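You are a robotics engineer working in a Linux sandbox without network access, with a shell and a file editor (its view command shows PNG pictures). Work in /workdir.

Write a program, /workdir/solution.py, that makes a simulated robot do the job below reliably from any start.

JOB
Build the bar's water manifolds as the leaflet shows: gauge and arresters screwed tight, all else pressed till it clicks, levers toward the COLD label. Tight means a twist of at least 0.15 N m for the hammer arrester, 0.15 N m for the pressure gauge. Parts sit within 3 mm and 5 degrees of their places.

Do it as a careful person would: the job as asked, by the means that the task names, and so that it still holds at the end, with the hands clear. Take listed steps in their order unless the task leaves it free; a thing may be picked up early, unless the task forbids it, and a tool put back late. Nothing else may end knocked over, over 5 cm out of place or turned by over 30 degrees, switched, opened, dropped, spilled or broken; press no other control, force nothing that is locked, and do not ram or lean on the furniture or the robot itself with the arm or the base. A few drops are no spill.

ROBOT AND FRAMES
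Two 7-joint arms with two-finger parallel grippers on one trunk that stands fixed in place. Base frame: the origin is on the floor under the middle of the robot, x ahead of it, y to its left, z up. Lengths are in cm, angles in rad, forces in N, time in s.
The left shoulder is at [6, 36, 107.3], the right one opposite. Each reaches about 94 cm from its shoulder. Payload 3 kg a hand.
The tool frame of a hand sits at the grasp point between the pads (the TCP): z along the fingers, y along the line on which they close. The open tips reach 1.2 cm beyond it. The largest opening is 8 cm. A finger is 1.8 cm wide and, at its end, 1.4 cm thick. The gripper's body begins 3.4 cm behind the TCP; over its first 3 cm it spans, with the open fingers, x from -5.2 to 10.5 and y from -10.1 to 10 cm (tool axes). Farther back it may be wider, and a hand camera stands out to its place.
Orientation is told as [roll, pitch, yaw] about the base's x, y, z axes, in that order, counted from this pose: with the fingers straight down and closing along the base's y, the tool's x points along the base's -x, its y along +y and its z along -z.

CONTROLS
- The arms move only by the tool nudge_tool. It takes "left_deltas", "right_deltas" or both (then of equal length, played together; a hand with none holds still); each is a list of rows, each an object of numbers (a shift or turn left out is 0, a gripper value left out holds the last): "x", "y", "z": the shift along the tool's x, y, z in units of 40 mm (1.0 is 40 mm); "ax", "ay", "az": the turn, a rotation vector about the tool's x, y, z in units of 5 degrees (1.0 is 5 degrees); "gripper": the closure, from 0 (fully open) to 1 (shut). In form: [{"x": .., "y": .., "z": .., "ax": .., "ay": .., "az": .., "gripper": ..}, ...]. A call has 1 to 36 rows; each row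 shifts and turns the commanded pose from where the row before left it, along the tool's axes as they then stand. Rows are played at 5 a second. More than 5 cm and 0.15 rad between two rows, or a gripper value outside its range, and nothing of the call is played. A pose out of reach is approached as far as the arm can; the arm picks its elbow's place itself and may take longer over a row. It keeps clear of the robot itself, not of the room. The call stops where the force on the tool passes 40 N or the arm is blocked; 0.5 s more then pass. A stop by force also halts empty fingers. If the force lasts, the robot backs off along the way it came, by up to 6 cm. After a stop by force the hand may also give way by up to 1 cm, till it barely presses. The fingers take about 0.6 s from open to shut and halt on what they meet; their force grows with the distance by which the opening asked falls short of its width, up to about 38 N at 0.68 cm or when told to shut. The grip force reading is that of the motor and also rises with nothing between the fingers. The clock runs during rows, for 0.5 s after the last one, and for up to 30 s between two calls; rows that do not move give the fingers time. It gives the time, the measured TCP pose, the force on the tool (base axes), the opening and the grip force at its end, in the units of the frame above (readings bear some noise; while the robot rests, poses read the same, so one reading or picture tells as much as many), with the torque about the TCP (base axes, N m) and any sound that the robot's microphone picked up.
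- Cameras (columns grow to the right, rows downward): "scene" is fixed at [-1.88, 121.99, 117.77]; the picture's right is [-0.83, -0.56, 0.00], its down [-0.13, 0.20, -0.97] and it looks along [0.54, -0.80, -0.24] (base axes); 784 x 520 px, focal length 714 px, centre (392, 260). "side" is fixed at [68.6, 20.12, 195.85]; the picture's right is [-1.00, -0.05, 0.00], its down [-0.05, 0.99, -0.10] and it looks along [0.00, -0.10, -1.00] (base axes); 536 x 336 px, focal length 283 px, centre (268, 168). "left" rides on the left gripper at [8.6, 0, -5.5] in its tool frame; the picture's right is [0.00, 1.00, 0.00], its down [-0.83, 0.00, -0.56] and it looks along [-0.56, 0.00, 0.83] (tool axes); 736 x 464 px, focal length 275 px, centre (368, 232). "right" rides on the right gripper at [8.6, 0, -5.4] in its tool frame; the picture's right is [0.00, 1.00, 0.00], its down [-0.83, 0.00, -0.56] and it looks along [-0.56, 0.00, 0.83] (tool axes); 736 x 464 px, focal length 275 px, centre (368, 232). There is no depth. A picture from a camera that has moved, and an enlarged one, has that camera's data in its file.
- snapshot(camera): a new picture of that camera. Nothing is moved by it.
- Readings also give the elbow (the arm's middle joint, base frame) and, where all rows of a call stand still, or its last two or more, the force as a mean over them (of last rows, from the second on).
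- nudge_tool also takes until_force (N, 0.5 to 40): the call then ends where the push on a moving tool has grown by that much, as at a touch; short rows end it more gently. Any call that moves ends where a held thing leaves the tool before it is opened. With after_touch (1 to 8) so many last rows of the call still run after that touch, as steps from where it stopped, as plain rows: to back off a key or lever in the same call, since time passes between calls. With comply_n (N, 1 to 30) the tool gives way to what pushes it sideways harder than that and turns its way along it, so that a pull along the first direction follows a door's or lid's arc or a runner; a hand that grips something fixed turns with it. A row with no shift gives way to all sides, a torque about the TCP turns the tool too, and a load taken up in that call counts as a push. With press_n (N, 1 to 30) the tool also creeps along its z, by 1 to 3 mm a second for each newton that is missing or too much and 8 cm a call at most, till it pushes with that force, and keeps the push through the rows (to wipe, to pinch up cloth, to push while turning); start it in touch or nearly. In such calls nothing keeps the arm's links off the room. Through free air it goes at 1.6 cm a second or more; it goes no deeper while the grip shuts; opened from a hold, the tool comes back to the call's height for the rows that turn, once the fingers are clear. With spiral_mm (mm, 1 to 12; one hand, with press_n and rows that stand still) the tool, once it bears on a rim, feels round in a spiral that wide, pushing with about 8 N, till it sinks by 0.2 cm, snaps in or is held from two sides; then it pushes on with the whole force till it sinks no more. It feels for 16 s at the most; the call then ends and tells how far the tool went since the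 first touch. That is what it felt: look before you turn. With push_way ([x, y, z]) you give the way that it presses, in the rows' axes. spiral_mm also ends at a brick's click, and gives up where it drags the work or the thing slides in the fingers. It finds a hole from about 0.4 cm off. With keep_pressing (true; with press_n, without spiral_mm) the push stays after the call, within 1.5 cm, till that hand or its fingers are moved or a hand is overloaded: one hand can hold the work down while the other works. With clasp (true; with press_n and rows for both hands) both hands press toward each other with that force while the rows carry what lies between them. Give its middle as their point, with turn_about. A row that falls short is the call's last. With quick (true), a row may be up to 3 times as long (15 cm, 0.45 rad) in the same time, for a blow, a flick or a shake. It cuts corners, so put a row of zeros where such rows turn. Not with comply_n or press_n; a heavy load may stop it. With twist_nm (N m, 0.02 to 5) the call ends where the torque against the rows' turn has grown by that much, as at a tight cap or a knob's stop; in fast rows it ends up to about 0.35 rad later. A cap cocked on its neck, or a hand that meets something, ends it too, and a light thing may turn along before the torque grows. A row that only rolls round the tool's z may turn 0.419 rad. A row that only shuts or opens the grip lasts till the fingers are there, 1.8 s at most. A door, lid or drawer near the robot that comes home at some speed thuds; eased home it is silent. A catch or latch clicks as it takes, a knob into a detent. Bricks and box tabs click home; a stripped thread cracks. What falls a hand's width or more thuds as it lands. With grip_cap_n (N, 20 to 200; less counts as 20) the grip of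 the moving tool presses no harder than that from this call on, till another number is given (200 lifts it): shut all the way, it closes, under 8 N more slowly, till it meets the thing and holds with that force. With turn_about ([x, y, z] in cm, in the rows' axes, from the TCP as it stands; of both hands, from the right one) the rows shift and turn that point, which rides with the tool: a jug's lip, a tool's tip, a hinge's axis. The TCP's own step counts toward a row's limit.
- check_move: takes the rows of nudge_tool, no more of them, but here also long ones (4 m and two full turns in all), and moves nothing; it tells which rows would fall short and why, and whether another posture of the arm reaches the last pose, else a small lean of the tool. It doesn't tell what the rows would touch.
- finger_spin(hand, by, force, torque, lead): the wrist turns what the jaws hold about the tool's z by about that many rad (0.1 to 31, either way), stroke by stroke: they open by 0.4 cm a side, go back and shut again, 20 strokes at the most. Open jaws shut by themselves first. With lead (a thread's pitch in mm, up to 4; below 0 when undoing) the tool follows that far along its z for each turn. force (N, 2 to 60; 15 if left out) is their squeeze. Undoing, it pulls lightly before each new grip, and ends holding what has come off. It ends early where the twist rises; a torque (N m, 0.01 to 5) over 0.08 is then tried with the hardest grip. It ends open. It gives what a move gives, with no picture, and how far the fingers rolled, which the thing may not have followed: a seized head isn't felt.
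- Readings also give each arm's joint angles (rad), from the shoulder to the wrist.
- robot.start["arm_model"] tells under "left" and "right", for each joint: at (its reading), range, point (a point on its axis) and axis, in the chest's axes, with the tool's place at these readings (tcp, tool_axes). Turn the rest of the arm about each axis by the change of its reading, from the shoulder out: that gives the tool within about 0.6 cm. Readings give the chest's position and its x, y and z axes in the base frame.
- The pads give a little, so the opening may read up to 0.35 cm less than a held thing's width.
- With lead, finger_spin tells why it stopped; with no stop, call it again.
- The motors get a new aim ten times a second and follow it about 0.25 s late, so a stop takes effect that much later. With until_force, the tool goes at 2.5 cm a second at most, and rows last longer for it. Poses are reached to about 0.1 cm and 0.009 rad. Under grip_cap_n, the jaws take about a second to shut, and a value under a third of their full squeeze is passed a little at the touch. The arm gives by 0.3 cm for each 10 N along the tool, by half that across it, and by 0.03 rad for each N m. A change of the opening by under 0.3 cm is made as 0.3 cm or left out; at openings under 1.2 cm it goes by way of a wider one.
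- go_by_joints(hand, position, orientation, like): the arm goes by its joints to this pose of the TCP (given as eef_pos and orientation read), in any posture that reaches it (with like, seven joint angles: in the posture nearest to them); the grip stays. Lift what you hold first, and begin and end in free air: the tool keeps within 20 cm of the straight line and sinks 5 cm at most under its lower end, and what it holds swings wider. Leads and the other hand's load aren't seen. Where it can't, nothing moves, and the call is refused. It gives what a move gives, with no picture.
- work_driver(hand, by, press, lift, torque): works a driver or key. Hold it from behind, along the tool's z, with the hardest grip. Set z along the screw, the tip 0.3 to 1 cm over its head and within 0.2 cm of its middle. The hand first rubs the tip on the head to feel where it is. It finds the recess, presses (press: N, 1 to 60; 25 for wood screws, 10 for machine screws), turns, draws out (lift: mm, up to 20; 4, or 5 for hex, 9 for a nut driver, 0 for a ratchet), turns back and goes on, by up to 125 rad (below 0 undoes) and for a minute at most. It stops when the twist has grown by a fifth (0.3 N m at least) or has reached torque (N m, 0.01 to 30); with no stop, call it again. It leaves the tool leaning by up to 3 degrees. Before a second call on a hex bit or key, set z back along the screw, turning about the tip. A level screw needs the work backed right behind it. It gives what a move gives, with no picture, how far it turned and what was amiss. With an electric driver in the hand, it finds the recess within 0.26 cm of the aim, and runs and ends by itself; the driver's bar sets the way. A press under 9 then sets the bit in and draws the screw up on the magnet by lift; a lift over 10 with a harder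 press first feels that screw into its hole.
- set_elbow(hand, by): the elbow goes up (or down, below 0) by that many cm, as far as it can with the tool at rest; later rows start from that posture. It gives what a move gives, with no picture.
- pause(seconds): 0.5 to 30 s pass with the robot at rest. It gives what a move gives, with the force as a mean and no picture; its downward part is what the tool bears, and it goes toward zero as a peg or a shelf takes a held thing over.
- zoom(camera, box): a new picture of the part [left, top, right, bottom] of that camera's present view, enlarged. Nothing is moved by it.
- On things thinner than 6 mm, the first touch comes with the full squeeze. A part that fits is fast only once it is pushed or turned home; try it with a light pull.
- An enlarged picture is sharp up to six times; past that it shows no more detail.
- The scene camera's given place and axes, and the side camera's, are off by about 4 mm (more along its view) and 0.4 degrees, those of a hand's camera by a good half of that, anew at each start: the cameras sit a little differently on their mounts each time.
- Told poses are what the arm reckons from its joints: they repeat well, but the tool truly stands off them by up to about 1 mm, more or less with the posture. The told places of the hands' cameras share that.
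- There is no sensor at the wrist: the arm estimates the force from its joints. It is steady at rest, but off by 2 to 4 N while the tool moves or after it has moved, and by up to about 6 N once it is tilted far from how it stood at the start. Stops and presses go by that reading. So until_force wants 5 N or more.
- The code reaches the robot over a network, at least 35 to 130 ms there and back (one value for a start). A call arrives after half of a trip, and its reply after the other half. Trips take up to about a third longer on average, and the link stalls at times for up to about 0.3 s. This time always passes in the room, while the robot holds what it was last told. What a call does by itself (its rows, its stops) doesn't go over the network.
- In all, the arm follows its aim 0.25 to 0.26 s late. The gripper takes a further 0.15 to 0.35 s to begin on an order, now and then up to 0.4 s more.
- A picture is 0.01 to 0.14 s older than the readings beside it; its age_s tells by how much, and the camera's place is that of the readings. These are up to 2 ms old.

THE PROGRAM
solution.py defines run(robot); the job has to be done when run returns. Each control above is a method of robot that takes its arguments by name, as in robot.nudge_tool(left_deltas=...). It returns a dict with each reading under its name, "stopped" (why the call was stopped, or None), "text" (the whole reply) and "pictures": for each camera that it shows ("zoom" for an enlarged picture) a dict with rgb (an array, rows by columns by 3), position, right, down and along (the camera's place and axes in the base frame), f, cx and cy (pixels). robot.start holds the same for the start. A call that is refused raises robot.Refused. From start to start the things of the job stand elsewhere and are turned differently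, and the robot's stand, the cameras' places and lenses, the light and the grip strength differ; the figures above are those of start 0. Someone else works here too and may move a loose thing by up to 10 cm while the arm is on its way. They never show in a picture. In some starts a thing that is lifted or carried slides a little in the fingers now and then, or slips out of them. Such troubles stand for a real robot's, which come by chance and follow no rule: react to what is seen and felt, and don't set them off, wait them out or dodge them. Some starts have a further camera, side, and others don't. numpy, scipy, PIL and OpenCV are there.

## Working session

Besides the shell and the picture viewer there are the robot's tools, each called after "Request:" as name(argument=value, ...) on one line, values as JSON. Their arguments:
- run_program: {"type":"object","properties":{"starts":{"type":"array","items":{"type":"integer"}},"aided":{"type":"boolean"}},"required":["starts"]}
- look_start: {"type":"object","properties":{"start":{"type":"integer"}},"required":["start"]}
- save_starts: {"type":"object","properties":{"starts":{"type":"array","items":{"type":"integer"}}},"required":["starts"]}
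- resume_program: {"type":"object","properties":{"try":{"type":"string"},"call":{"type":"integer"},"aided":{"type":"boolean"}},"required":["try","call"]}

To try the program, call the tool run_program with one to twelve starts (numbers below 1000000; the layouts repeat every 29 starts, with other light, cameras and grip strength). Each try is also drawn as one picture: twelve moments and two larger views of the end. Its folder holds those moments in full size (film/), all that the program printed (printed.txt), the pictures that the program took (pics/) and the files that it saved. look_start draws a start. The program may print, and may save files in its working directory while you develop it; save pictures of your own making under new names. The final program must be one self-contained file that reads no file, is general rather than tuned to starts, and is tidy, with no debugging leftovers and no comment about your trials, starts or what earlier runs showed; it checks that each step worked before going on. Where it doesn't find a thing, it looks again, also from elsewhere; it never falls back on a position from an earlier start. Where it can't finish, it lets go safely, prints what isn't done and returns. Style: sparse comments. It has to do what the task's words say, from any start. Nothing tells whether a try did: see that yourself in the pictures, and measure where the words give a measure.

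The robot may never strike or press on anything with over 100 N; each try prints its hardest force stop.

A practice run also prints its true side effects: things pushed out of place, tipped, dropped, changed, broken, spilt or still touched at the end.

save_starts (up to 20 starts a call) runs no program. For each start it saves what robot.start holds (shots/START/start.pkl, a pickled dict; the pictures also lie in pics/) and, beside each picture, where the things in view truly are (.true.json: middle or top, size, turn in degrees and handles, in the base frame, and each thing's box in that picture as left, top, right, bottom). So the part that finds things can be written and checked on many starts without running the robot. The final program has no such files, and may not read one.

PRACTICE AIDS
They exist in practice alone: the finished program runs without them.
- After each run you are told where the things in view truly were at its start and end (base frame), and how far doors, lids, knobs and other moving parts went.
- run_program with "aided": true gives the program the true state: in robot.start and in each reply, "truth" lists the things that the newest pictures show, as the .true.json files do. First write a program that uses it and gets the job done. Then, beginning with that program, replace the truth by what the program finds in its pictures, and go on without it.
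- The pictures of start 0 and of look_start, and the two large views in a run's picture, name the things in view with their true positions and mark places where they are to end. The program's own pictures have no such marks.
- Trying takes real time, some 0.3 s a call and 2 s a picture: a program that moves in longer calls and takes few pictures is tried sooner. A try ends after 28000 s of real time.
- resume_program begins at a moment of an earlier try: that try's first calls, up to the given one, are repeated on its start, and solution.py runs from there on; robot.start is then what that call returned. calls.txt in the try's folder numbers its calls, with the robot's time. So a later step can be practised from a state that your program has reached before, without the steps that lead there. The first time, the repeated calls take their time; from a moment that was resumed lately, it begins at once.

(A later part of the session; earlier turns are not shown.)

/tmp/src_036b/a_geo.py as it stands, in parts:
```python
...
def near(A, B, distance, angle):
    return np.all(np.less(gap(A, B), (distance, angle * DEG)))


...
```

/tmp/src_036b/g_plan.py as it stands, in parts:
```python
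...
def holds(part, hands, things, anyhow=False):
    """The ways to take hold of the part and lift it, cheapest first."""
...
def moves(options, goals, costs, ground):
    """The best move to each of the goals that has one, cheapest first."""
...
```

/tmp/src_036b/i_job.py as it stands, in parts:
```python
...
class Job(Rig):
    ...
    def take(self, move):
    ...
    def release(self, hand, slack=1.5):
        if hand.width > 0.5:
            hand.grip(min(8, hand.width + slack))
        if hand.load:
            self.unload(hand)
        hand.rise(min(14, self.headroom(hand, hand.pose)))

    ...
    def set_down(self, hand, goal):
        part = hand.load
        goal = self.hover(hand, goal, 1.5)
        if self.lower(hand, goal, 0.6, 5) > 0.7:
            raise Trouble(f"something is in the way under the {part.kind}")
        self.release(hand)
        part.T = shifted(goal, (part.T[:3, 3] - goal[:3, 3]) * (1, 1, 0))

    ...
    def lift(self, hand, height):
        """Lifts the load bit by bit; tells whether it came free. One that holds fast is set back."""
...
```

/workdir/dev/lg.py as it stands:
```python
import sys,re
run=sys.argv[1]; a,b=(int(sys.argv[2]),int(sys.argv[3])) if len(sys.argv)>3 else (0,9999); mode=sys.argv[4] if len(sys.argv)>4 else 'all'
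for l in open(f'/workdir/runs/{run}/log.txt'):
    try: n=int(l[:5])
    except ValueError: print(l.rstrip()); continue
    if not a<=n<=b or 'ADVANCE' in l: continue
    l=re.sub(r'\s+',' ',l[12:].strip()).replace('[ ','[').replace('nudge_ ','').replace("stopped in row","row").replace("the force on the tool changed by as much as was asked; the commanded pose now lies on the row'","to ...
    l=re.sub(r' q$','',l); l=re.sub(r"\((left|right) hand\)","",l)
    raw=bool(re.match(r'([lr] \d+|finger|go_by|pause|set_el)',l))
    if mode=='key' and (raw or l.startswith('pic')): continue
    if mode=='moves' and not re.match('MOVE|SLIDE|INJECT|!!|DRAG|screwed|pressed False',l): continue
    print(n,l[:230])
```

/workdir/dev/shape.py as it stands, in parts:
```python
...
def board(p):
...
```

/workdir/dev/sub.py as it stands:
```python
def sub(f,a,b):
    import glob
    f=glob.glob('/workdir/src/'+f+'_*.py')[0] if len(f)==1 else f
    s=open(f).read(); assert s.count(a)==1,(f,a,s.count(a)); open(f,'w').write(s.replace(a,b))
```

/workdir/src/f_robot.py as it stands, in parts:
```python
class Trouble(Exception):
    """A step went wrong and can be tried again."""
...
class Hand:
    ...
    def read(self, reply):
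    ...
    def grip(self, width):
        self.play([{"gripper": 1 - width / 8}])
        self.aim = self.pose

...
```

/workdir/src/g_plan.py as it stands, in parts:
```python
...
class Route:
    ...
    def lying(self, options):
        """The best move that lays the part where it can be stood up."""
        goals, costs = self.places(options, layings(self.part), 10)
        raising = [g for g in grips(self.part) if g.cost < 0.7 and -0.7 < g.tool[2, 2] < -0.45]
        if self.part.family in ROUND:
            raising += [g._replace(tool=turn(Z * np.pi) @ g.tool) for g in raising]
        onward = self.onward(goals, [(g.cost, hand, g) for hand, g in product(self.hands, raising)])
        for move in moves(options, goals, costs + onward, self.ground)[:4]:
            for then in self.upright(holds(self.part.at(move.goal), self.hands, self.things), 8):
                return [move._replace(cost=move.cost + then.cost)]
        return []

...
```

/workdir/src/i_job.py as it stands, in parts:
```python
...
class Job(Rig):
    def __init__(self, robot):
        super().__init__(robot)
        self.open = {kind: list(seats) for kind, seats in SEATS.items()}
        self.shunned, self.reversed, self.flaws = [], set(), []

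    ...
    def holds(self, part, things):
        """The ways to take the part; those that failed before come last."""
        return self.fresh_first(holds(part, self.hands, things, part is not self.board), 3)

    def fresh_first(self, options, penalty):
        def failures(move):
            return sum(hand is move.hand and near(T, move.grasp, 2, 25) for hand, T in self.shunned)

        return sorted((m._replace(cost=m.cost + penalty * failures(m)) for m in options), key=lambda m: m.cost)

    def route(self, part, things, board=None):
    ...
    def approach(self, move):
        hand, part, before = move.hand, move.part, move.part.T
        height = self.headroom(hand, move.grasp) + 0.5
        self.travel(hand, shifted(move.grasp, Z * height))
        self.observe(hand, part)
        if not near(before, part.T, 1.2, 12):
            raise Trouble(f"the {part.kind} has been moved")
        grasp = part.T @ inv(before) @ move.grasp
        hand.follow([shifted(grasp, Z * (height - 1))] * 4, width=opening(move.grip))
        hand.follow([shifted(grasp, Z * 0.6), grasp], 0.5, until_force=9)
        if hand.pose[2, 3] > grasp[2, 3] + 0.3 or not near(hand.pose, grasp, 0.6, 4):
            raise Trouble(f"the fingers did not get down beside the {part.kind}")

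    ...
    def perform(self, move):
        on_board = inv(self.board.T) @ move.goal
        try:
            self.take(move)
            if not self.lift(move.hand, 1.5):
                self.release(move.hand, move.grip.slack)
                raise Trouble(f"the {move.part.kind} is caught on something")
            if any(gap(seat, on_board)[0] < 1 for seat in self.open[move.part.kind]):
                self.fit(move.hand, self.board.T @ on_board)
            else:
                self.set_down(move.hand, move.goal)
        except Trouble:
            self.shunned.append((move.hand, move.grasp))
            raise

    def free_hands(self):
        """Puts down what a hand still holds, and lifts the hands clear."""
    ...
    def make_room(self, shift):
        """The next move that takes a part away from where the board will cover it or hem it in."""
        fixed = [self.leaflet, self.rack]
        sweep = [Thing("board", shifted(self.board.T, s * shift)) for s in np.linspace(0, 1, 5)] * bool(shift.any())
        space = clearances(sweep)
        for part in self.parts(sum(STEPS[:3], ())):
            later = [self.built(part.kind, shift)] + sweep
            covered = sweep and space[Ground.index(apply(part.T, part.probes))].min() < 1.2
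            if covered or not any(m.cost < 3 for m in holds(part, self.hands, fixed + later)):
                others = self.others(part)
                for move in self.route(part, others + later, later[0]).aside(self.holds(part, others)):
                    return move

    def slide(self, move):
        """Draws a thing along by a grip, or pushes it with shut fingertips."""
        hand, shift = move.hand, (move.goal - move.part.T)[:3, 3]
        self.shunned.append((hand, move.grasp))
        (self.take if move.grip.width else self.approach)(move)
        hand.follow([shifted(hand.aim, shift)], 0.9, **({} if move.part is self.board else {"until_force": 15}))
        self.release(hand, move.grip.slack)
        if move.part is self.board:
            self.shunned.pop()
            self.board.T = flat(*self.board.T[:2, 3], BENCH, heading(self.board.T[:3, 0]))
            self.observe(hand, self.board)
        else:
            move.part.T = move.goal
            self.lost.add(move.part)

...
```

```bash
cd /workdir && python dev/lg.py 043_start82 300 470 key | cut -c1-200 | head -70; python dev/lg.py 043_start82 470 1100 moves | cut -c1-120 | sed -n '1,12p;60,66p'
```

```text
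306 in hand 0.85x108 [0.04 0.05 0.01] [-0.02 -0.12 0.58] TRUE [-0.04 -0.09 0.01] tilt 90/90
308 lower: height -0.00
310 MOVE left cold valve [56.03 23.92 75.18] -> [56. 28.27 77.05] lean 18>72 skew 0 cost 5.3
312 locate cold valve [0.98] [56.03 23.96 75.18] moved [-0. 0.04 0. ] 0.1 TRUE [-0.1 -0.06 0. ] tilt 90/90
318 !! the cold valve slipped out of the left hand
325 locate cold valve [1.08, 1.08, 0.42, 1.1, 1.07, 1.09] [56.19 24.07 75.18] moved [0.27 0.17 -0.01] 2.6 TRUE [-0.08 -0.06 0. ] tilt 90/90
325 MOVE left cold valve [56.19 24.07 75.18] -> [57.81 23.81 75.25] lean 0>0 skew 0 cost 6.5
327 locate cold valve [1.1] [56.16 24.03 75.18] moved [-0.03 -0.04 0. ] 0.2 TRUE [-0.05 -0.02 0. ] tilt 90/90
334 in hand 0.87x112 [0.07 0.05 0.01] [-0.01 -0.04 0.69] TRUE [0.02 -0.16 -0.02] tilt 90/90
336 lower: height 0.03
338 MOVE left cold valve [58.11 23.95 75.18] -> [57.81 23.81 75.25] lean 0>0 skew 0 cost 6.4
340 locate cold valve [1.13] [58.15 23.96 75.18] moved [0.04 0.01 0. ] 0.1 TRUE [-0.09 -0.1 0. ] tilt 90/90
347 in hand 0.84x115 [0.1 0.06 0.01] [-0.06 -0.25 0.7 ] TRUE [0.02 -0.03 0. ] tilt 90/90
349 lower: height -0.03
351 MOVE left cold valve [58.13 23.9 75.18] -> [57.81 23.81 75.25] lean 0>0 skew 0 cost 6.4
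353 locate cold valve [1.09] [58.12 23.96 75.18] moved [-0.01 0.07 0. ] 0.1 TRUE [-0.06 -0. 0. ] tilt 90/90
360 in hand 0.86x109 [0. 0.06 -0. ] [0.04 -0.11 0.74] TRUE [-0.01 -0.04 -0.04] tilt 91/90
362 lower: height 0.00
364 MOVE left cold valve [58.02 23.94 75.18] -> [57.81 23.81 75.25] lean 0>0 skew 0 cost 6.4
366 locate cold valve [1.11] [58.01 23.99 75.18] moved [-0.01 0.05 0. ] 0.2 TRUE [-0.06 -0.03 0. ] tilt 90/90
373 in hand 0.87x112 [0.11 0.05 0.02] [-0.06 0.14 0.7 ] TRUE [-0.02 -0.1 -0.04] tilt 90/90
375 lower: height 0.07
377 MOVE left cold valve [58.03 24.02 75.18] -> [57.81 23.81 75.25] lean 0>0 skew 0 cost 6.4
379 locate cold valve [1.07] [58.06 24.04 75.18] moved [0.03 0.02 0. ] 0.1 TRUE [-0. -0.08 0. ] tilt 90/90
386 in hand 0.87x113 [0. 0.05 0.01] [-0.04 -0.06 0.77] TRUE [-0.03 -0.15 -0.01] tilt 90/90
388 lower: height 0.03
390 MOVE left cold valve [58.06 23.93 75.18] -> [57.81 23.81 75.25] lean 0>0 skew 0 cost 6.4
392 locate cold valve [1.09] [58.08 23.96 75.18] moved [0.02 0.03 0. ] 0.2 TRUE [-0.02 -0.1 0. ] tilt 90/90
399 in hand 0.83x110 [-0.03 0.06 -0.01] [-0.05 -0.61 0.88] TRUE [-0.07 -0.1 0.02] tilt 90/89
401 lower: height -0.01
403 MOVE left cold valve [58.02 23.93 75.18] -> [57.81 23.81 75.25] lean 0>0 skew 0 cost 6.4
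405 locate cold valve [1.1] [57.99 24. 75.18] moved [-0.03 0.06 0. ] 0.0 TRUE [-0.03 -0.04 0. ] tilt 90/90
412 in hand 0.85x113 [0.05 0.06 0.01] [-0.02 -0.38 0.81] TRUE [-0.02 -0.07 -0.02] tilt 90/89
414 lower: height 0.02
416 MOVE left cold valve [58.09 23.95 75.18] -> [57.81 23.81 75.25] lean 0>0 skew 0 cost 6.4
418 locate cold valve [1.12] [58.1 23.98 75.18] moved [0.02 0.03 0. ] 0.0 TRUE [-0.04 -0.12 0. ] tilt 90/90
425 in hand 0.84x114 [0.08 0.06 0.01] [0.02 -0.27 0.7 ] TRUE [-0.02 -0.04 -0.03] tilt 90/90
427 lower: height 0.00
429 MOVE left cold valve [58.1 23.95 75.18] -> [57.81 23.81 75.25] lean 0>0 skew 0 cost 6.4
431 locate cold valve [1.13] [58.09 24.03 75.18] moved [-0. 0.07 0. ] 0.4 TRUE [-0.03 -0.07 0. ] tilt 90/90
438 in hand 0.89x111 [0.06 0.06 0.02] [-0.04 0.08 0.87] TRUE [0.08 -0.12 -0.01] tilt 90/90
440 lower: height 0.06
442 MOVE left cold valve [58.13 23.98 75.18] -> [57.81 23.81 75.25] lean 0>0 skew 0 cost 6.4
444 locate cold valve [1.12] [58.2 23.98 75.18] moved [0.07 -0. 0. ] 0.1 TRUE [-0.04 -0.02 0. ] tilt 90/90
451 in hand 0.84x112 [0.06 0.06 0. ] [-0.05 -0.46 0.64] TRUE [-0.07 0.02 0.04] tilt 90/89
453 lower: height -0.02
455 MOVE left cold valve [58.08 24. 75.18] -> [57.81 23.81 75.25] lean 0>0 skew 0 cost 6.4
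457 locate cold valve [1.11] [58.02 24.12 75.18] moved [-0.05 0.12 0. ] 0.2 TRUE [-0.07 -0.06 0. ] tilt 90/90
464 in hand 0.85x110 [-0.05 0.06 -0.01] [-0.04 -0.24 0.79] TRUE [-0.01 -0.04 -0.01] tilt 90/90
466 lower: height -0.02
468 MOVE left cold valve [58.03 23.99 75.18] -> [57.81 23.81 75.25] lean 0>0 skew 0 cost 6.4
470 locate cold valve [1.13] [58.01 24.08 75.18] moved [-0.02 0.09 0. ] 0.1 TRUE [-0.05 -0.02 0. ] tilt 90/90
481 MOVE left cold valve [58.02 23.93 75.18] -> [57.81 23.81 75.25] lean 0>0 skew 0 cost 6.4
494 MOVE left cold valve [58.07 23.97 75.18] -> [57.81 23.81 75.25] lean 0>0 skew 0 cost 6.4
507 MOVE left cold valve [58.05 24. 75.18] -> [57.81 23.81 75.25] lean 0>0 skew 0 cost 6.4
520 MOVE left cold valve [58.04 23.94 75.18] -> [57.81 23.81 75.25] lean 0>0 skew 0 cost 6.4
533 MOVE left cold valve [58.06 23.95 75.18] -> [57.81 23.81 75.25] lean 0>0 skew 0 cost 6.4
546 MOVE left cold valve [58.04 23.91 75.18] -> [57.81 23.81 75.25] lean 0>0 skew 0 cost 6.4
559 MOVE left cold valve [58.15 23.91 75.18] -> [57.81 23.81 75.25] lean 0>0 skew 0 cost 6.4
572 MOVE left cold valve [58.12 23.97 75.18] -> [57.81 23.81 75.25] lean 0>0 skew 0 cost 6.4
585 MOVE left cold valve [58.09 23.94 75.18] -> [57.81 23.81 75.25] lean 0>0 skew 0 cost 6.4
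598 MOVE left cold valve [58.04 24. 75.18] -> [57.81 23.81 75.25] lean 0>0 skew 0 cost 6.4
611 MOVE left cold valve [58.09 23.98 75.18] -> [57.81 23.81 75.25] lean 0>0 skew 0 cost 6.4
624 MOVE left cold valve [58.07 23.97 75.18] -> [57.81 23.81 75.25] lean 0>0 skew 0 cost 6.4
```

```bash
cd /workdir && python - <<'E'
exec(open('/workdir/dev/sub.py').read())
sub('i','self.shunned, self.reversed, self.flaws = [], set(), []','self.tried, self.reversed, self.flaws = [], set(), []')
sub('i','''        """The ways to take the part; those that failed before come last."""
        return self.fresh_first(holds(part, self.hands, things, part is not self.board), 3)

    def fresh_first(self, options, penalty):
        def failures(move):
            return sum(hand is move.hand and near(T, move.grasp, 2, 25) for hand, T in self.shunned)

        return sorted((m._replace(cost=m.cost + penalty * failures(m)) for m in options), key=lambda m: m.cost)
''','''        return self.fresh_first(holds(part, self.hands, things, part is not self.board), 2)

    def fresh_first(self, options, penalty):
        """The moves by cost, with a penalty for each time that the part was taken that way at that place before."""
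        def repeats(move):
            return sum(m.part is move.part and m.hand is move.hand and near(m.grasp, move.grasp, 2, 25)
                       for m in self.tried)

        return sorted((m._replace(cost=m.cost + penalty * repeats(m)) for m in options), key=lambda m: m.cost)
''')
sub('i','''        try:
            self.take(move)
            if not self.lift(move.hand, 1.5):
                self.release(move.hand, move.grip.slack)
                raise Trouble(f"the {move.part.kind} is caught on something")
            if any(gap(seat, on_board)[0] < 1 for seat in self.open[move.part.kind]):
                self.fit(move.hand, self.board.T @ on_board)
            else:
                self.set_down(move.hand, move.goal)
        except Trouble:
            self.shunned.append((move.hand, move.grasp))
            raise
''','''        self.take(move)
        if not self.lift(move.hand, 1.5):
            self.release(move.hand, move.grip.slack)
            raise Trouble(f"the {move.part.kind} is caught on something")
        if any(gap(seat, on_board)[0] < 1 for seat in self.open[move.part.kind]):
            self.fit(move.hand, self.board.T @ on_board)
        else:
            self.set_down(move.hand, move.goal)
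''')
sub('i','''        hand, part, before = move.hand, move.part, move.part.T
''','''        hand, part, before = move.hand, move.part, move.part.T
        self.tried.append(move)
''')
sub('i','''        self.shunned.append((hand, move.grasp))
''','')
sub('i','''            self.shunned.pop()
''','')
sub('i','''            if covered or not any(m.cost < 3 for m in holds(part, self.hands, fixed + later)):
''','''            worn = sum(m.part is part for m in self.tried) > 6
            if not worn and (covered or not any(m.cost < 3 for m in holds(part, self.hands, fixed + later))):
''')
sub('g','''        for move in moves(options, goals, costs + onward, self.ground)[:4]:
''','''        found = [m for m in moves(options, goals, costs + onward, self.ground) if not near(m.goal, self.part.T, 4, 40)]
        for move in found[:4]:
''')
E
grep -n shunned src/*.py dev/*.py | cut -c1-140; cat dev/t_sim.py | head -50; python dev/lg.py 043_start89 284 302 all | cut -c1-200;  python dev/lg.py 043_start84 68 78 all | cut -c1-200
```

```text
dev/t_sim.py:5:        s.area=np.unpackbits(np.load(f'/workdir/dev/area{k}.npy'))[:460*740].reshape(Ground.SHAPE)>0; s.open={kind:list(v) fo
exec(open('/workdir/dev/t_plan.py').read().split("if __name__")[0])
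class SimJob(Job):
    def __init__(s,k):
        s.hands=[FH('left'),FH('right')]; s.lost=set(); s.strays=set(); s.things=world(k); s.leaflet,s.board=s.things[:2]; s.rack=[t for t in s.things if t.kind=='rack'][0]
        s.area=np.unpackbits(np.load(f'/workdir/dev/area{k}.npy'))[:460*740].reshape(Ground.SHAPE)>0; s.open={kind:list(v) for kind,v in SEATS.items()}; s.shunned=[]; s.log=[]
        for h in s.hands: h.load=None; h.width=8
    def survey(s): pass
    def perform(s,m):
        p=m.part; g=m.goal@inv(m.held); s.strays.discard(p)
        seats=s.open[p.kind]; d=[gap(s.board.T@x,m.goal)[0] for x in seats]
        tag='%s%s%s %.0f>%.0f'%(m.hand.name[0],':'+p.kind[0]+p.family[0],('~%.0f'%(m.grip.skew/DEG) if m.grip.skew else '')+('=' if m.grip.width>6 else '')+('/' if abs(m.grasp[2,1])>.1 and m.grasp[2,3]<77.5 else ''),np.arccos(-m.grasp[2,2])/DEG,np.arccos(-g[2,2])/DEG)
        if min(d)<1 and m.goal[2,3]>75.5:
            s.things.remove(p); s.board.add(p,seats.pop(int(np.argmin(d)))); tag+=' FIT'
        else: p.T=m.goal; tag+=' up' if m.goal[2,2]>.9 else ' lay'
        if m.cost>2.5 or 'FIT' not in tag or '0>0' not in tag: s.log.append(tag+' %.1f'%m.cost)
        s.n+=1
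    def slide(s,m): s.log.append('%s %s %s'%('PULL' if m.grip.width else 'PUSH',m.part.kind,(m.goal-m.part.T)[:2,3])); m.part.T=m.goal
    def drag(s,shift): s.board.T=shifted(s.board.T,shift); s.log.append('DRAG %s'%shift[:2])
def print(*a,_p=print,**k):
    if 'no way' not in str(a): _p(*a,**k)
np.seterr(invalid='ignore')
for k in map(int,sys.argv[1:]):
    j=SimJob(k); j.n=0; t=time.time(); j.build()
    print(k,'moves',j.n,'%.0fs'%(time.time()-t),{a:len(b) for a,b in j.open.items() if b} or 'DONE','|',', '.join(j.log),flush=True)
284 l 13 [69.63, 20.36, 80.53] F [-1.4, 0.4, 0.3] w 8.0 q [1.28 1.19 -1.1 1.88 1.49 0.75 -0.55]
285 pic 49 left
285 locate cold valve [1.19] [72.84 20. 75.18] moved [0.03 -0.08 0. ] 0.0 TRUE [-0.14 0.14 0. ] tilt 90/90
286 l 4 [69.7, 20.21, 79.62] F [-0.2, 1.0, -0.2] w 4.0
287 l 9 {uf: 9} [69.75, 20.22, 75.68] F [-0.3, 1.5, 0.9] w 4.0 q [1.22 1.24 -1.01 1.82 1.55 0.69 -0.57]
288 l 1 [69.75, 20.22, 75.67] F [-0.2, 1.4, 0.8] w 2.37
289 l 1 [69.74, 20.2, 76.37] F [-0.8, 1.2, -0.8] w 2.37
290 l 1 [69.71, 20.24, 77.13] F [-0.3, 0.9, -1.8] w 2.37
291 l 17 [60.62, 33.98, 81.71] F [-0.9, -1.0, -0.3] w 2.37 q [0.91 1.46 -1.07 1.24 0.25 1.89 -0.96]
292 pic 50 left
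292 in hand 0.88x88 [-0.04 0. -0. ] [-0.02 -0.15 0. ] TRUE [-0.06 0.15 0.09] tilt 1/0
293 l 4 {uf: 10} [60.71, 33.99, 81.37] F [-1.5, -0.6, -0.3] w 2.37 q {'the left forearm leant on something, up to 38 N': ''}
294 l 10 {uf: 5} [60.87, 33.93, 81.21] F [-1.5, -1.4, -0.8] w 2.37 q [0.89 1.47 -1.06 1.21 0.25 1.89 -0.95] {'the left forearm leant on something, up to 47 N': ''} STOP row 4 : the arm was blocked (fo
294 lower: height 1.04
294 !! something is in the way under the cold valve
295 l 2 [60.45, 35.88, 81.66] F [-0.9, 0.1, -0.1] w 2.37
296 pic 51 left
296 in hand 0.86x88 [-0. -0. 0.] [-0.05 0.07 -0.08] TRUE [-0.03 0.13 0.12] tilt 0/0
297 l 4 {uf: 10} [60.5, 35.83, 80.78] F [-1.8, -0.3, -0.5] w 2.37
298 l 7 {uf: 5} [60.49, 35.83, 80.06] F [-1.5, -0.1, 1.0] w 2.37 q STOP row 7 : touchs line, as far along as th
298 lower: height -0.10
299 l 1 [60.49, 35.83, 80.06] F [-1.5, -0.1, 0.8] w 3.87
300 l 3 [60.49, 35.85, 84.61] F [-1.9, -0.4, -0.4] w 3.87
300 MOVE left cold valve [59.99 35.96 77.05] -> [64.31 -12.03 83.45] lean 0>0 skew 0 cost 0.7
301 l 13 [60.26, 36.1, 84.42] F [-1.0, 2.0, -0.3] w 8.0 q [1.18 0.92 -1.21 2.16 1.13 0.96 -0.7 ]
302 pic 52 left
302 locate cold valve [1.28] [60.08 36.03 77.05] moved [0.09 0.06 0. ] 1.6 TRUE [-0.17 0.14 -0.05] tilt 0/0
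68 l 6 {'press_n': 23, 'push_way': [0.0, 0.0, 1.0]} [70.74, 15.14, 81.16] F [-3.8, 1.7, 19.8] w 1.58 q HEARD snap
69 l 6 {'press_n': 6, 'push_way': [0.0, -0.0, 1.0]} [70.75, 15.14, 81.16] F [-3.5, 1.2, 2.7] w 1.58
69 pressed True height -0.00
70 l 1 [70.75, 15.14, 81.18] F [-0.3, 0.6, 0.9] w 3.07
71 l 3 [70.72, 15.11, 85.39] F [-1.3, 0.9, 0.5] w 3.07
71 MOVE left hot manifold [89.48 44.88 75.8 ] -> [59.57 33.74 75.8 ] lean 12>12 skew 0 cost 8.3
72 l 13 [83.6, 46.1, 80.73] F [-0.1, -1.1, 1.0] w 7.99 q [-0.13 0.99 -0.01 1.29 0.09 0.67 -0.3 ]
73 pic 19 left
73 locate hot manifold [0.24, 1.19, 1.14, 0.88, 0.34] [83.03 45. 75.8 ] moved [-6.27 0.29 0. ] 3.6 TRUE [-0.77 0.22 0. ] tilt 90/90
73 !! the hot manifold has been moved
73 MOVE left hot manifold [83.03 45. 75.8 ] -> [60.8 70. 74. ] lean 42>48 skew 0 cost 4.9
74 l 22 [79.4, 42.46, 80.77] F [-0.2, -2.1, -0.6] w 7.99 q [0.19 0.95 -0.2 1.4 -0.76 0.89 -1.14]
75 pic 20 left
75 locate hot manifold [0.39, 1.07, 0.52, 0.5, 0.29] [81.33 45.06 75.8 ] moved [-1.66 0.09 0. ] 0.6 TRUE [0.04 0.16 0. ] tilt 90/90
75 !! the hot manifold has been moved
75 MOVE left hot manifold [81.33 45.06 75.8 ] -> [60.91 69.17 74. ] lean 42>48 skew 0 cost 5.2
76 l 2 [82.99, 41.7, 80.78] F [-0.3, -2.1, -0.7] w 7.99
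77 pic 21 left
77 locate hot manifold [1.17] [81.36 45.06 75.8 ] moved [0.02 0. 0. ] 0.0 TRUE [0.01 0.16 0. ] tilt 90/90
78 l 4 [83.04, 41.65, 79.77] F [-0.2, -1.4, 2.3] w 3.04
```

```bash
cd /workdir && grep -l "leant" runs/0[34]*/log.txt; grep -h "leant" runs/0[34]*/log.txt | cut -c1-250 | sed 's/  */ /g' | head; grep -ho "{'the [a-z ]*" runs/0[34]*/log.txt | sort | uniq -c; cat src/b_arm.py; python dev/lg.py 043_start89 195 345 all | grep -E ' q \[|MOVE' | sed 's/F \[.*\] w//' | cut -c1-120 | head -64
```

```text
runs/043_start89/log.txt
 293 902.1 nudge_ l 4 {'until_force': 10} [60.71, 33.99, 81.37] F [-1.5, -0.6, -0.3] w 2.37 q {'the left forearm leant on something, up to 38 N': ''} 
 294 903.3 nudge_ l 10 {'until_force': 5} [60.87, 33.93, 81.21] F [-1.5, -1.4, -0.8] w 2.37 q [ 0.89 1.47 -1.06 1.21 0.25 1.89 -0.95] {'the left forearm leant on something, up to 47 N': ''} STOP stopped in row 4 (left hand): the arm was b
      2 {'the left forearm leant on something
     66 {'the left tool went since the first touch
     13 {'the right tool went since the first touch
LIMITS = np.array([[-2.862, 2.862], [-1.728, 1.728], [-2.862, 2.862], [0.105, 3.037], [-2.862, 2.862],
                   [-0.576, 3.124], [-3.648, 2.077]])
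UPPER, FORE, HAND = np.array([8.25, 0, 31.6]), np.array([-8.25, 0, 38.4]), np.array([-8.8, 0, 20.7])
ROLLS = np.arange(LIMITS[6, 0] + 0.15, LIMITS[6, 1] - 0.15, 0.05)


def dot(a, b):
    return (a * b).sum(-1)


def postures(tools, shoulder, side):
    """The best posture for each tool pose: its cost (inf if out of reach), joints, and ball centres along the arm."""
    mirror = np.array([1, -side, 1.0])
    R = tools[:, :3, :3] * mirror * mirror[:, None]
    c, s = np.cos(ROLLS)[:, None], np.sin(ROLLS)[:, None]
    x, y, z3 = R[:, None, :, 0], R[:, None, :, 1], R[:, None, :, 2]
    x3, y3 = c * x - s * y, s * x + c * y
    wrist = ((tools[:, :3, 3] - shoulder) * mirror)[:, None] - HAND[0] * x3 - HAND[2] * z3
    d = np.linalg.norm(wrist, axis=-1)
    a, b = np.linalg.norm(UPPER), np.linalg.norm(FORE)
    bend = np.arccos(np.clip((d * d - a * a - b * b) / (2 * a * b), -1, 1))
    q4 = bend + np.arctan2(UPPER[0], UPPER[2]) - np.arctan2(FORE[0], FORE[2])
    along = (FORE[2] + UPPER[0] * np.sin(q4) + UPPER[2] * np.cos(q4)) / d
    u = wrist / d[..., None]
    ux, uz = dot(u, x3), dot(u, z3)
    ratio = along / np.hypot(ux, uz)
    q6 = wrap(np.arctan2(-ux, uz) - np.arccos(np.clip(ratio, -1, 1)))
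    z2 = np.cos(q6)[..., None] * z3 - np.sin(q6)[..., None] * x3
    y2 = unit(np.cross(u, z2) + 1e-9)
    x2 = np.cross(y2, z2)
    q5 = np.arctan2(-dot(y3, x2), dot(y3, y2))
    c, s = np.cos(q4)[..., None], np.sin(q4)[..., None]
    x1, z1 = c * x2 + s * z2, c * z2 - s * x2
    flip = np.where(z1[..., 0] - x1[..., 2] < 0, -1, 1)
    q1, q2 = np.arctan2(flip * z1[..., 1], flip * z1[..., 0]), flip * np.arccos(np.clip(z1[..., 2], -1, 1))
    q3 = np.arctan2(flip * y2[..., 2], -flip * x1[..., 2])
    q = np.stack([q1, q2, q3, q4, q5, q6, ROLLS + 0 * q1], -1)
    room = np.minimum(q - LIMITS[:, 0], LIMITS[:, 1] - q)
    cost = (np.maximum(0, 0.45 - room) ** 2).sum(-1) * 12 + 2.5 * y2[..., 2] ** 2 + 0.3 * q5 ** 2
    cost = cost + 0.25 * np.maximum(0, d - 67.5) ** 2
    cost[(room.min(-1) < 0.08) | (d > 71.3) | (np.abs(ratio) > 1) | (x2[..., 2] > 0.3)] = np.inf
    i = np.arange(len(tools)), cost.argmin(1)
    wrist, z2, y3, x3, z3 = wrist[i], z2[i], y3[i], x3[i], z3[:, 0]
    balls = [wrist + k * y3 for k in (-7, 0, 7)] + [wrist - 12 * z2 + k * y3 for k in (-5, 5)]
    balls += [wrist - k * z2 for k in (22, 30, 38)] + [wrist + HAND[0] * x3 + k * z3 for k in (-3, 3)]
    return cost[i], q[i], np.stack(balls, 1) * mirror + shoulder
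197 l 9 {uf: 9} [50.89, 27.05, 75.65]  4.0 q [1.64 1.13 -1. 2.4 1.36 0.49 0.59]
201 l 18 [56.52, 28.26, 81.78]  2.37 q [0.57 1.2 -0.72 1.19 0.54 2.15 -0.25]
206 MOVE left cold valve [56.02 27.97 77.05] -> [63.54 -1.04 83.45] lean 0>0 skew 0 cost 0.2
207 l 18 [56.06, 28.29, 84.37]  7.97 q [1.43 0.88 -1.25 2.28 1.16 0.92 0.71]
210 l 9 {uf: 9} [56.16, 28.27, 79.41]  3.97 q [1.33 0.94 -1.11 2.25 1.25 0.87 0.62]
214 l 19 [63.44, -1.03, 89.29]  2.5 q [1.36 0.94 -1.02 1.61 0.88 1.11 0.16]
217 l 17 {uf: 6} [63.55, -1.06, 86.89]  2.5 q [1.34 0.98 -0.99 1.6 0.89 1.07 0.17] STOP row 11 : touchs line, as far alo
222 MOVE left hot valve [48.41 19.68 75.18] -> [54. 22.27 77.05] lean 42>48 skew 0 cost 4.5
223 l 19 [48.02, 22.93, 80.54]  8.0 q [1.21 0.57 -1.03 2.54 1.77 1.11 0.52]
226 l 9 {uf: 9} [48.04, 23.05, 75.68]  4.0 q [1.1 0.72 -0.91 2.48 1.89 1.17 0.45]
230 l 36 [53.98, 22.46, 81.71]  2.4 q [0.8 0.83 -0.74 1.79 0.75 1.6 -2.85]
236 MOVE right hot valve [53.98 21.93 77.05] -> [71.93 -5.98 83.45] lean 0>0 skew 0 cost 0.5
237 l 28 [61.94, 64.03, 106.97]  8.0 q [0.65 0.89 -1.53 1.7 0.9 1.46 -1. ]
238 r 26 [53.97, 22.29, 84.58]  7.94 q [0.71 0.94 0.25 1.24 -0.24 0.99 -1.1 ]
241 r 9 {uf: 9} [54.08, 22.29, 79.35]  3.94 q [0.72 1.03 0.24 1.2 -0.26 0.93 -1.1 ]
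245 r 22 [71.92, -6.01, 89.19]  2.5 q [0.47 0.74 -0.05 1.43 0.04 0.97 -0.19]
248 r 17 {uf: 6} [71.87, -5.92, 86.99]  2.5 q [0.46 0.77 -0.04 1.45 0.05 0.92 -0.19] STOP row 10 : touchs line, as far a
253 MOVE left cold valve [56.71 37.91 75.18] -> [57.93 32.26 77.05] lean 18>72 skew 0 cost 5.2
254 r 19 [61.83, -63.9, 107.33]  8.0 q [-0.11 0.25 -0.39 1.76 0.1 1.15 -0.52]
255 l 14 [53.6, 37.42, 80.65]  8.0 q [1.44 1.07 -1.21 2.46 1.78 0.73 -0.84]
258 l 9 {uf: 9} [53.75, 37.34, 75.61]  4.0 q [1.35 1.14 -1.07 2.39 1.93 0.71 -0.92]
262 l 14 [58.34, 32.46, 81.62]  2.4 q [0.38 1.3 -0.83 1.13 0.97 2.33 0.03]
267 MOVE left cold valve [58.01 32.02 77.05] -> [63.99 -6.51 83.45] lean 0>0 skew 0 cost 0.5
268 l 14 [57.89, 32.16, 84.45]  8.0 q [1.4 1.15 -1.36 2.22 1.33 1.15 0.58]
271 l 9 {uf: 9} [58.1, 32.25, 79.38]  4.0 q [1.34 1.2 -1.25 2.19 1.43 1.1 0.52]
275 l 23 [64.15, -6.44, 89.49]  2.5 q [1.38 1.15 -1.16 1.4 1.06 1.28 -0.29]
278 l 17 {uf: 6} [63.94, -6.58, 86.93]  2.5 q [1.38 1.18 -1.14 1.41 1.1 1.25 -0.32] STOP row 10 : touchs line, as far al
283 MOVE left cold valve [72.81 20.08 75.18] -> [60.24 34.14 77.05] lean 18>72 skew 0 cost 5.9
284 l 13 [69.63, 20.36, 80.53]  8.0 q [1.28 1.19 -1.1 1.88 1.49 0.75 -0.55]
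287 l 9 {uf: 9} [69.75, 20.22, 75.68]  4.0 q [1.22 1.24 -1.01 1.82 1.55 0.69 -0.57]
291 l 17 [60.62, 33.98, 81.71]  2.37 q [0.91 1.46 -1.07 1.24 0.25 1.89 -0.96]
294 l 10 {uf: 5} [60.87, 33.93, 81.21]  2.37 q [0.89 1.47 -1.06 1.21 0.25 1.89 -0.95] {'the left forearm leant on someth
300 MOVE left cold valve [59.99 35.96 77.05] -> [64.31 -12.03 83.45] lean 0>0 skew 0 cost 0.7
301 l 13 [60.26, 36.1, 84.42]  8.0 q [1.18 0.92 -1.21 2.16 1.13 0.96 -0.7 ]
304 l 9 {uf: 9} [60.38, 36.18, 79.34]  4.0 q [1.1 0.98 -1.09 2.13 1.22 0.9 -0.78]
308 l 27 [64.38, -12.03, 89.22]  2.5 q [1.26 1.15 -1.01 1.17 0.94 1.29 -0.13]
311 l 17 {uf: 6} [64.25, -12.06, 86.99]  2.5 q [1.27 1.16 -0.98 1.19 0.94 1.23 -0.15] STOP row 10 : touchs line, as far 
316 MOVE left hot valve [61.93 18.7 75.18] -> [57.87 25.77 75.25] lean 0>0 skew 0 cost 5.6
317 l 16 [59.15, 19.77, 80.26]  8.0 q [1.31 0.87 -1. 2.1 1.08 0.82 -0.88]
320 l 9 {uf: 9} [59.35, 19.79, 75.43]  4.0 q [1.22 0.94 -0.89 2.06 1.15 0.76 -0.92]
329 MOVE left hot valve [58.06 25.96 75.18] -> [53.86 16.24 77.05] lean 36>54 skew 0 cost 4.4
330 l 12 [60.74, 24.1, 80.69]  8.0 q [1.02 1.12 -0.99 1.57 0.61 1.53 -0.67]
333 l 9 {uf: 9} [60.69, 24.1, 75.76]  4.0 q [0.98 1.19 -0.92 1.54 0.64 1.47 -0.65]
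337 l 18 [54.21, 16.56, 81.86]  2.4 q [0.55 0.73 -0.46 1.84 0.95 1.54 -2.79]
344 MOVE right hot valve [53.93 16. 77.05] -> [72.27 -11.47 83.45] lean 0>0 skew 0 cost 0.9
345 l 24 [62.05, 64.13, 106.93]  8.0 q [0.58 0.61 -1.29 1.72 0.61 1.29 -0.85]
```

```bash
cd /workdir; ls; ls src dev; wc -l src/*.py; ls runs | tail -30
```

```text
dev
pics
runs
shots
solution.py
src
start0
dev:
__pycache__
area0.npy
area1.npy
area10.npy
area11.npy
area12.npy
area13.npy
area14.npy
area15.npy
area16.npy
area17.npy
area18.npy
area19.npy
area2.npy
area20.npy
area21.npy
area22.npy
area23.npy
area24.npy
area25.npy
area26.npy
area27.npy
area28.npy
area3.npy
area4.npy
area5.npy
area6.npy
area7.npy
area8.npy
area9.npy
base0.py
build.sh
data.py
endchk.py
ent.py
ex.py
exp12.py
exp_body.py
exp_drop.py
exp_head.py
exp_side.txt
found0.pkl
found1.pkl
found10.pkl
found11.pkl
found12.pkl
found13.pkl
found14.pkl
found15.pkl
found16.pkl
found17.pkl
found18.pkl
found19.pkl
found2.pkl
found20.pkl
found21.pkl
found22.pkl
found23.pkl
found24.pkl
found25.pkl
found26.pkl
found27.pkl
found28.pkl
found3.pkl
found4.pkl
found5.pkl
found6.pkl
found7.pkl
found8.pkl
found9.pkl
harvest.py
inhand.py
inject_off.txt
lg.py
lib.py
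mont.py
moved.py
ov.py
pic.py
pp.py
press.py
shape.py
slips.py
slips2.py
sub.py
suffix.py
t_find.py
t_hunt.py
t_meas.py
t_plan.py
t_sim.py
t_state.py
t_surv.py
t_take.py
tint.py
tint2.py
top.py
why.py
yaw.py

src:
a_geo.py
b_arm.py
c_fit.py
d_parts.py
e_find.py
f_robot.py
g_plan.py
h_rig.py
i_job.py
   140 src/a_geo.py
    46 src/b_arm.py
   165 src/c_fit.py
    92 src/d_parts.py
   292 src/e_find.py
   104 src/f_robot.py
   520 src/g_plan.py
   271 src/h_rig.py
   388 src/i_job.py
  2018 total
036_start64
036_start65
036_start66
036_start67
036_start68
036_start69
042_start286
042_start68
042_start70
042_start71
042_start72
042_start73
042_start74
042_start75
042_start76
042_start77
042_start78
042_start79
043_start80
043_start81
043_start82
043_start83
043_start84
043_start85
043_start86
043_start87
043_start88
043_start89
043_start90
043_start91
```

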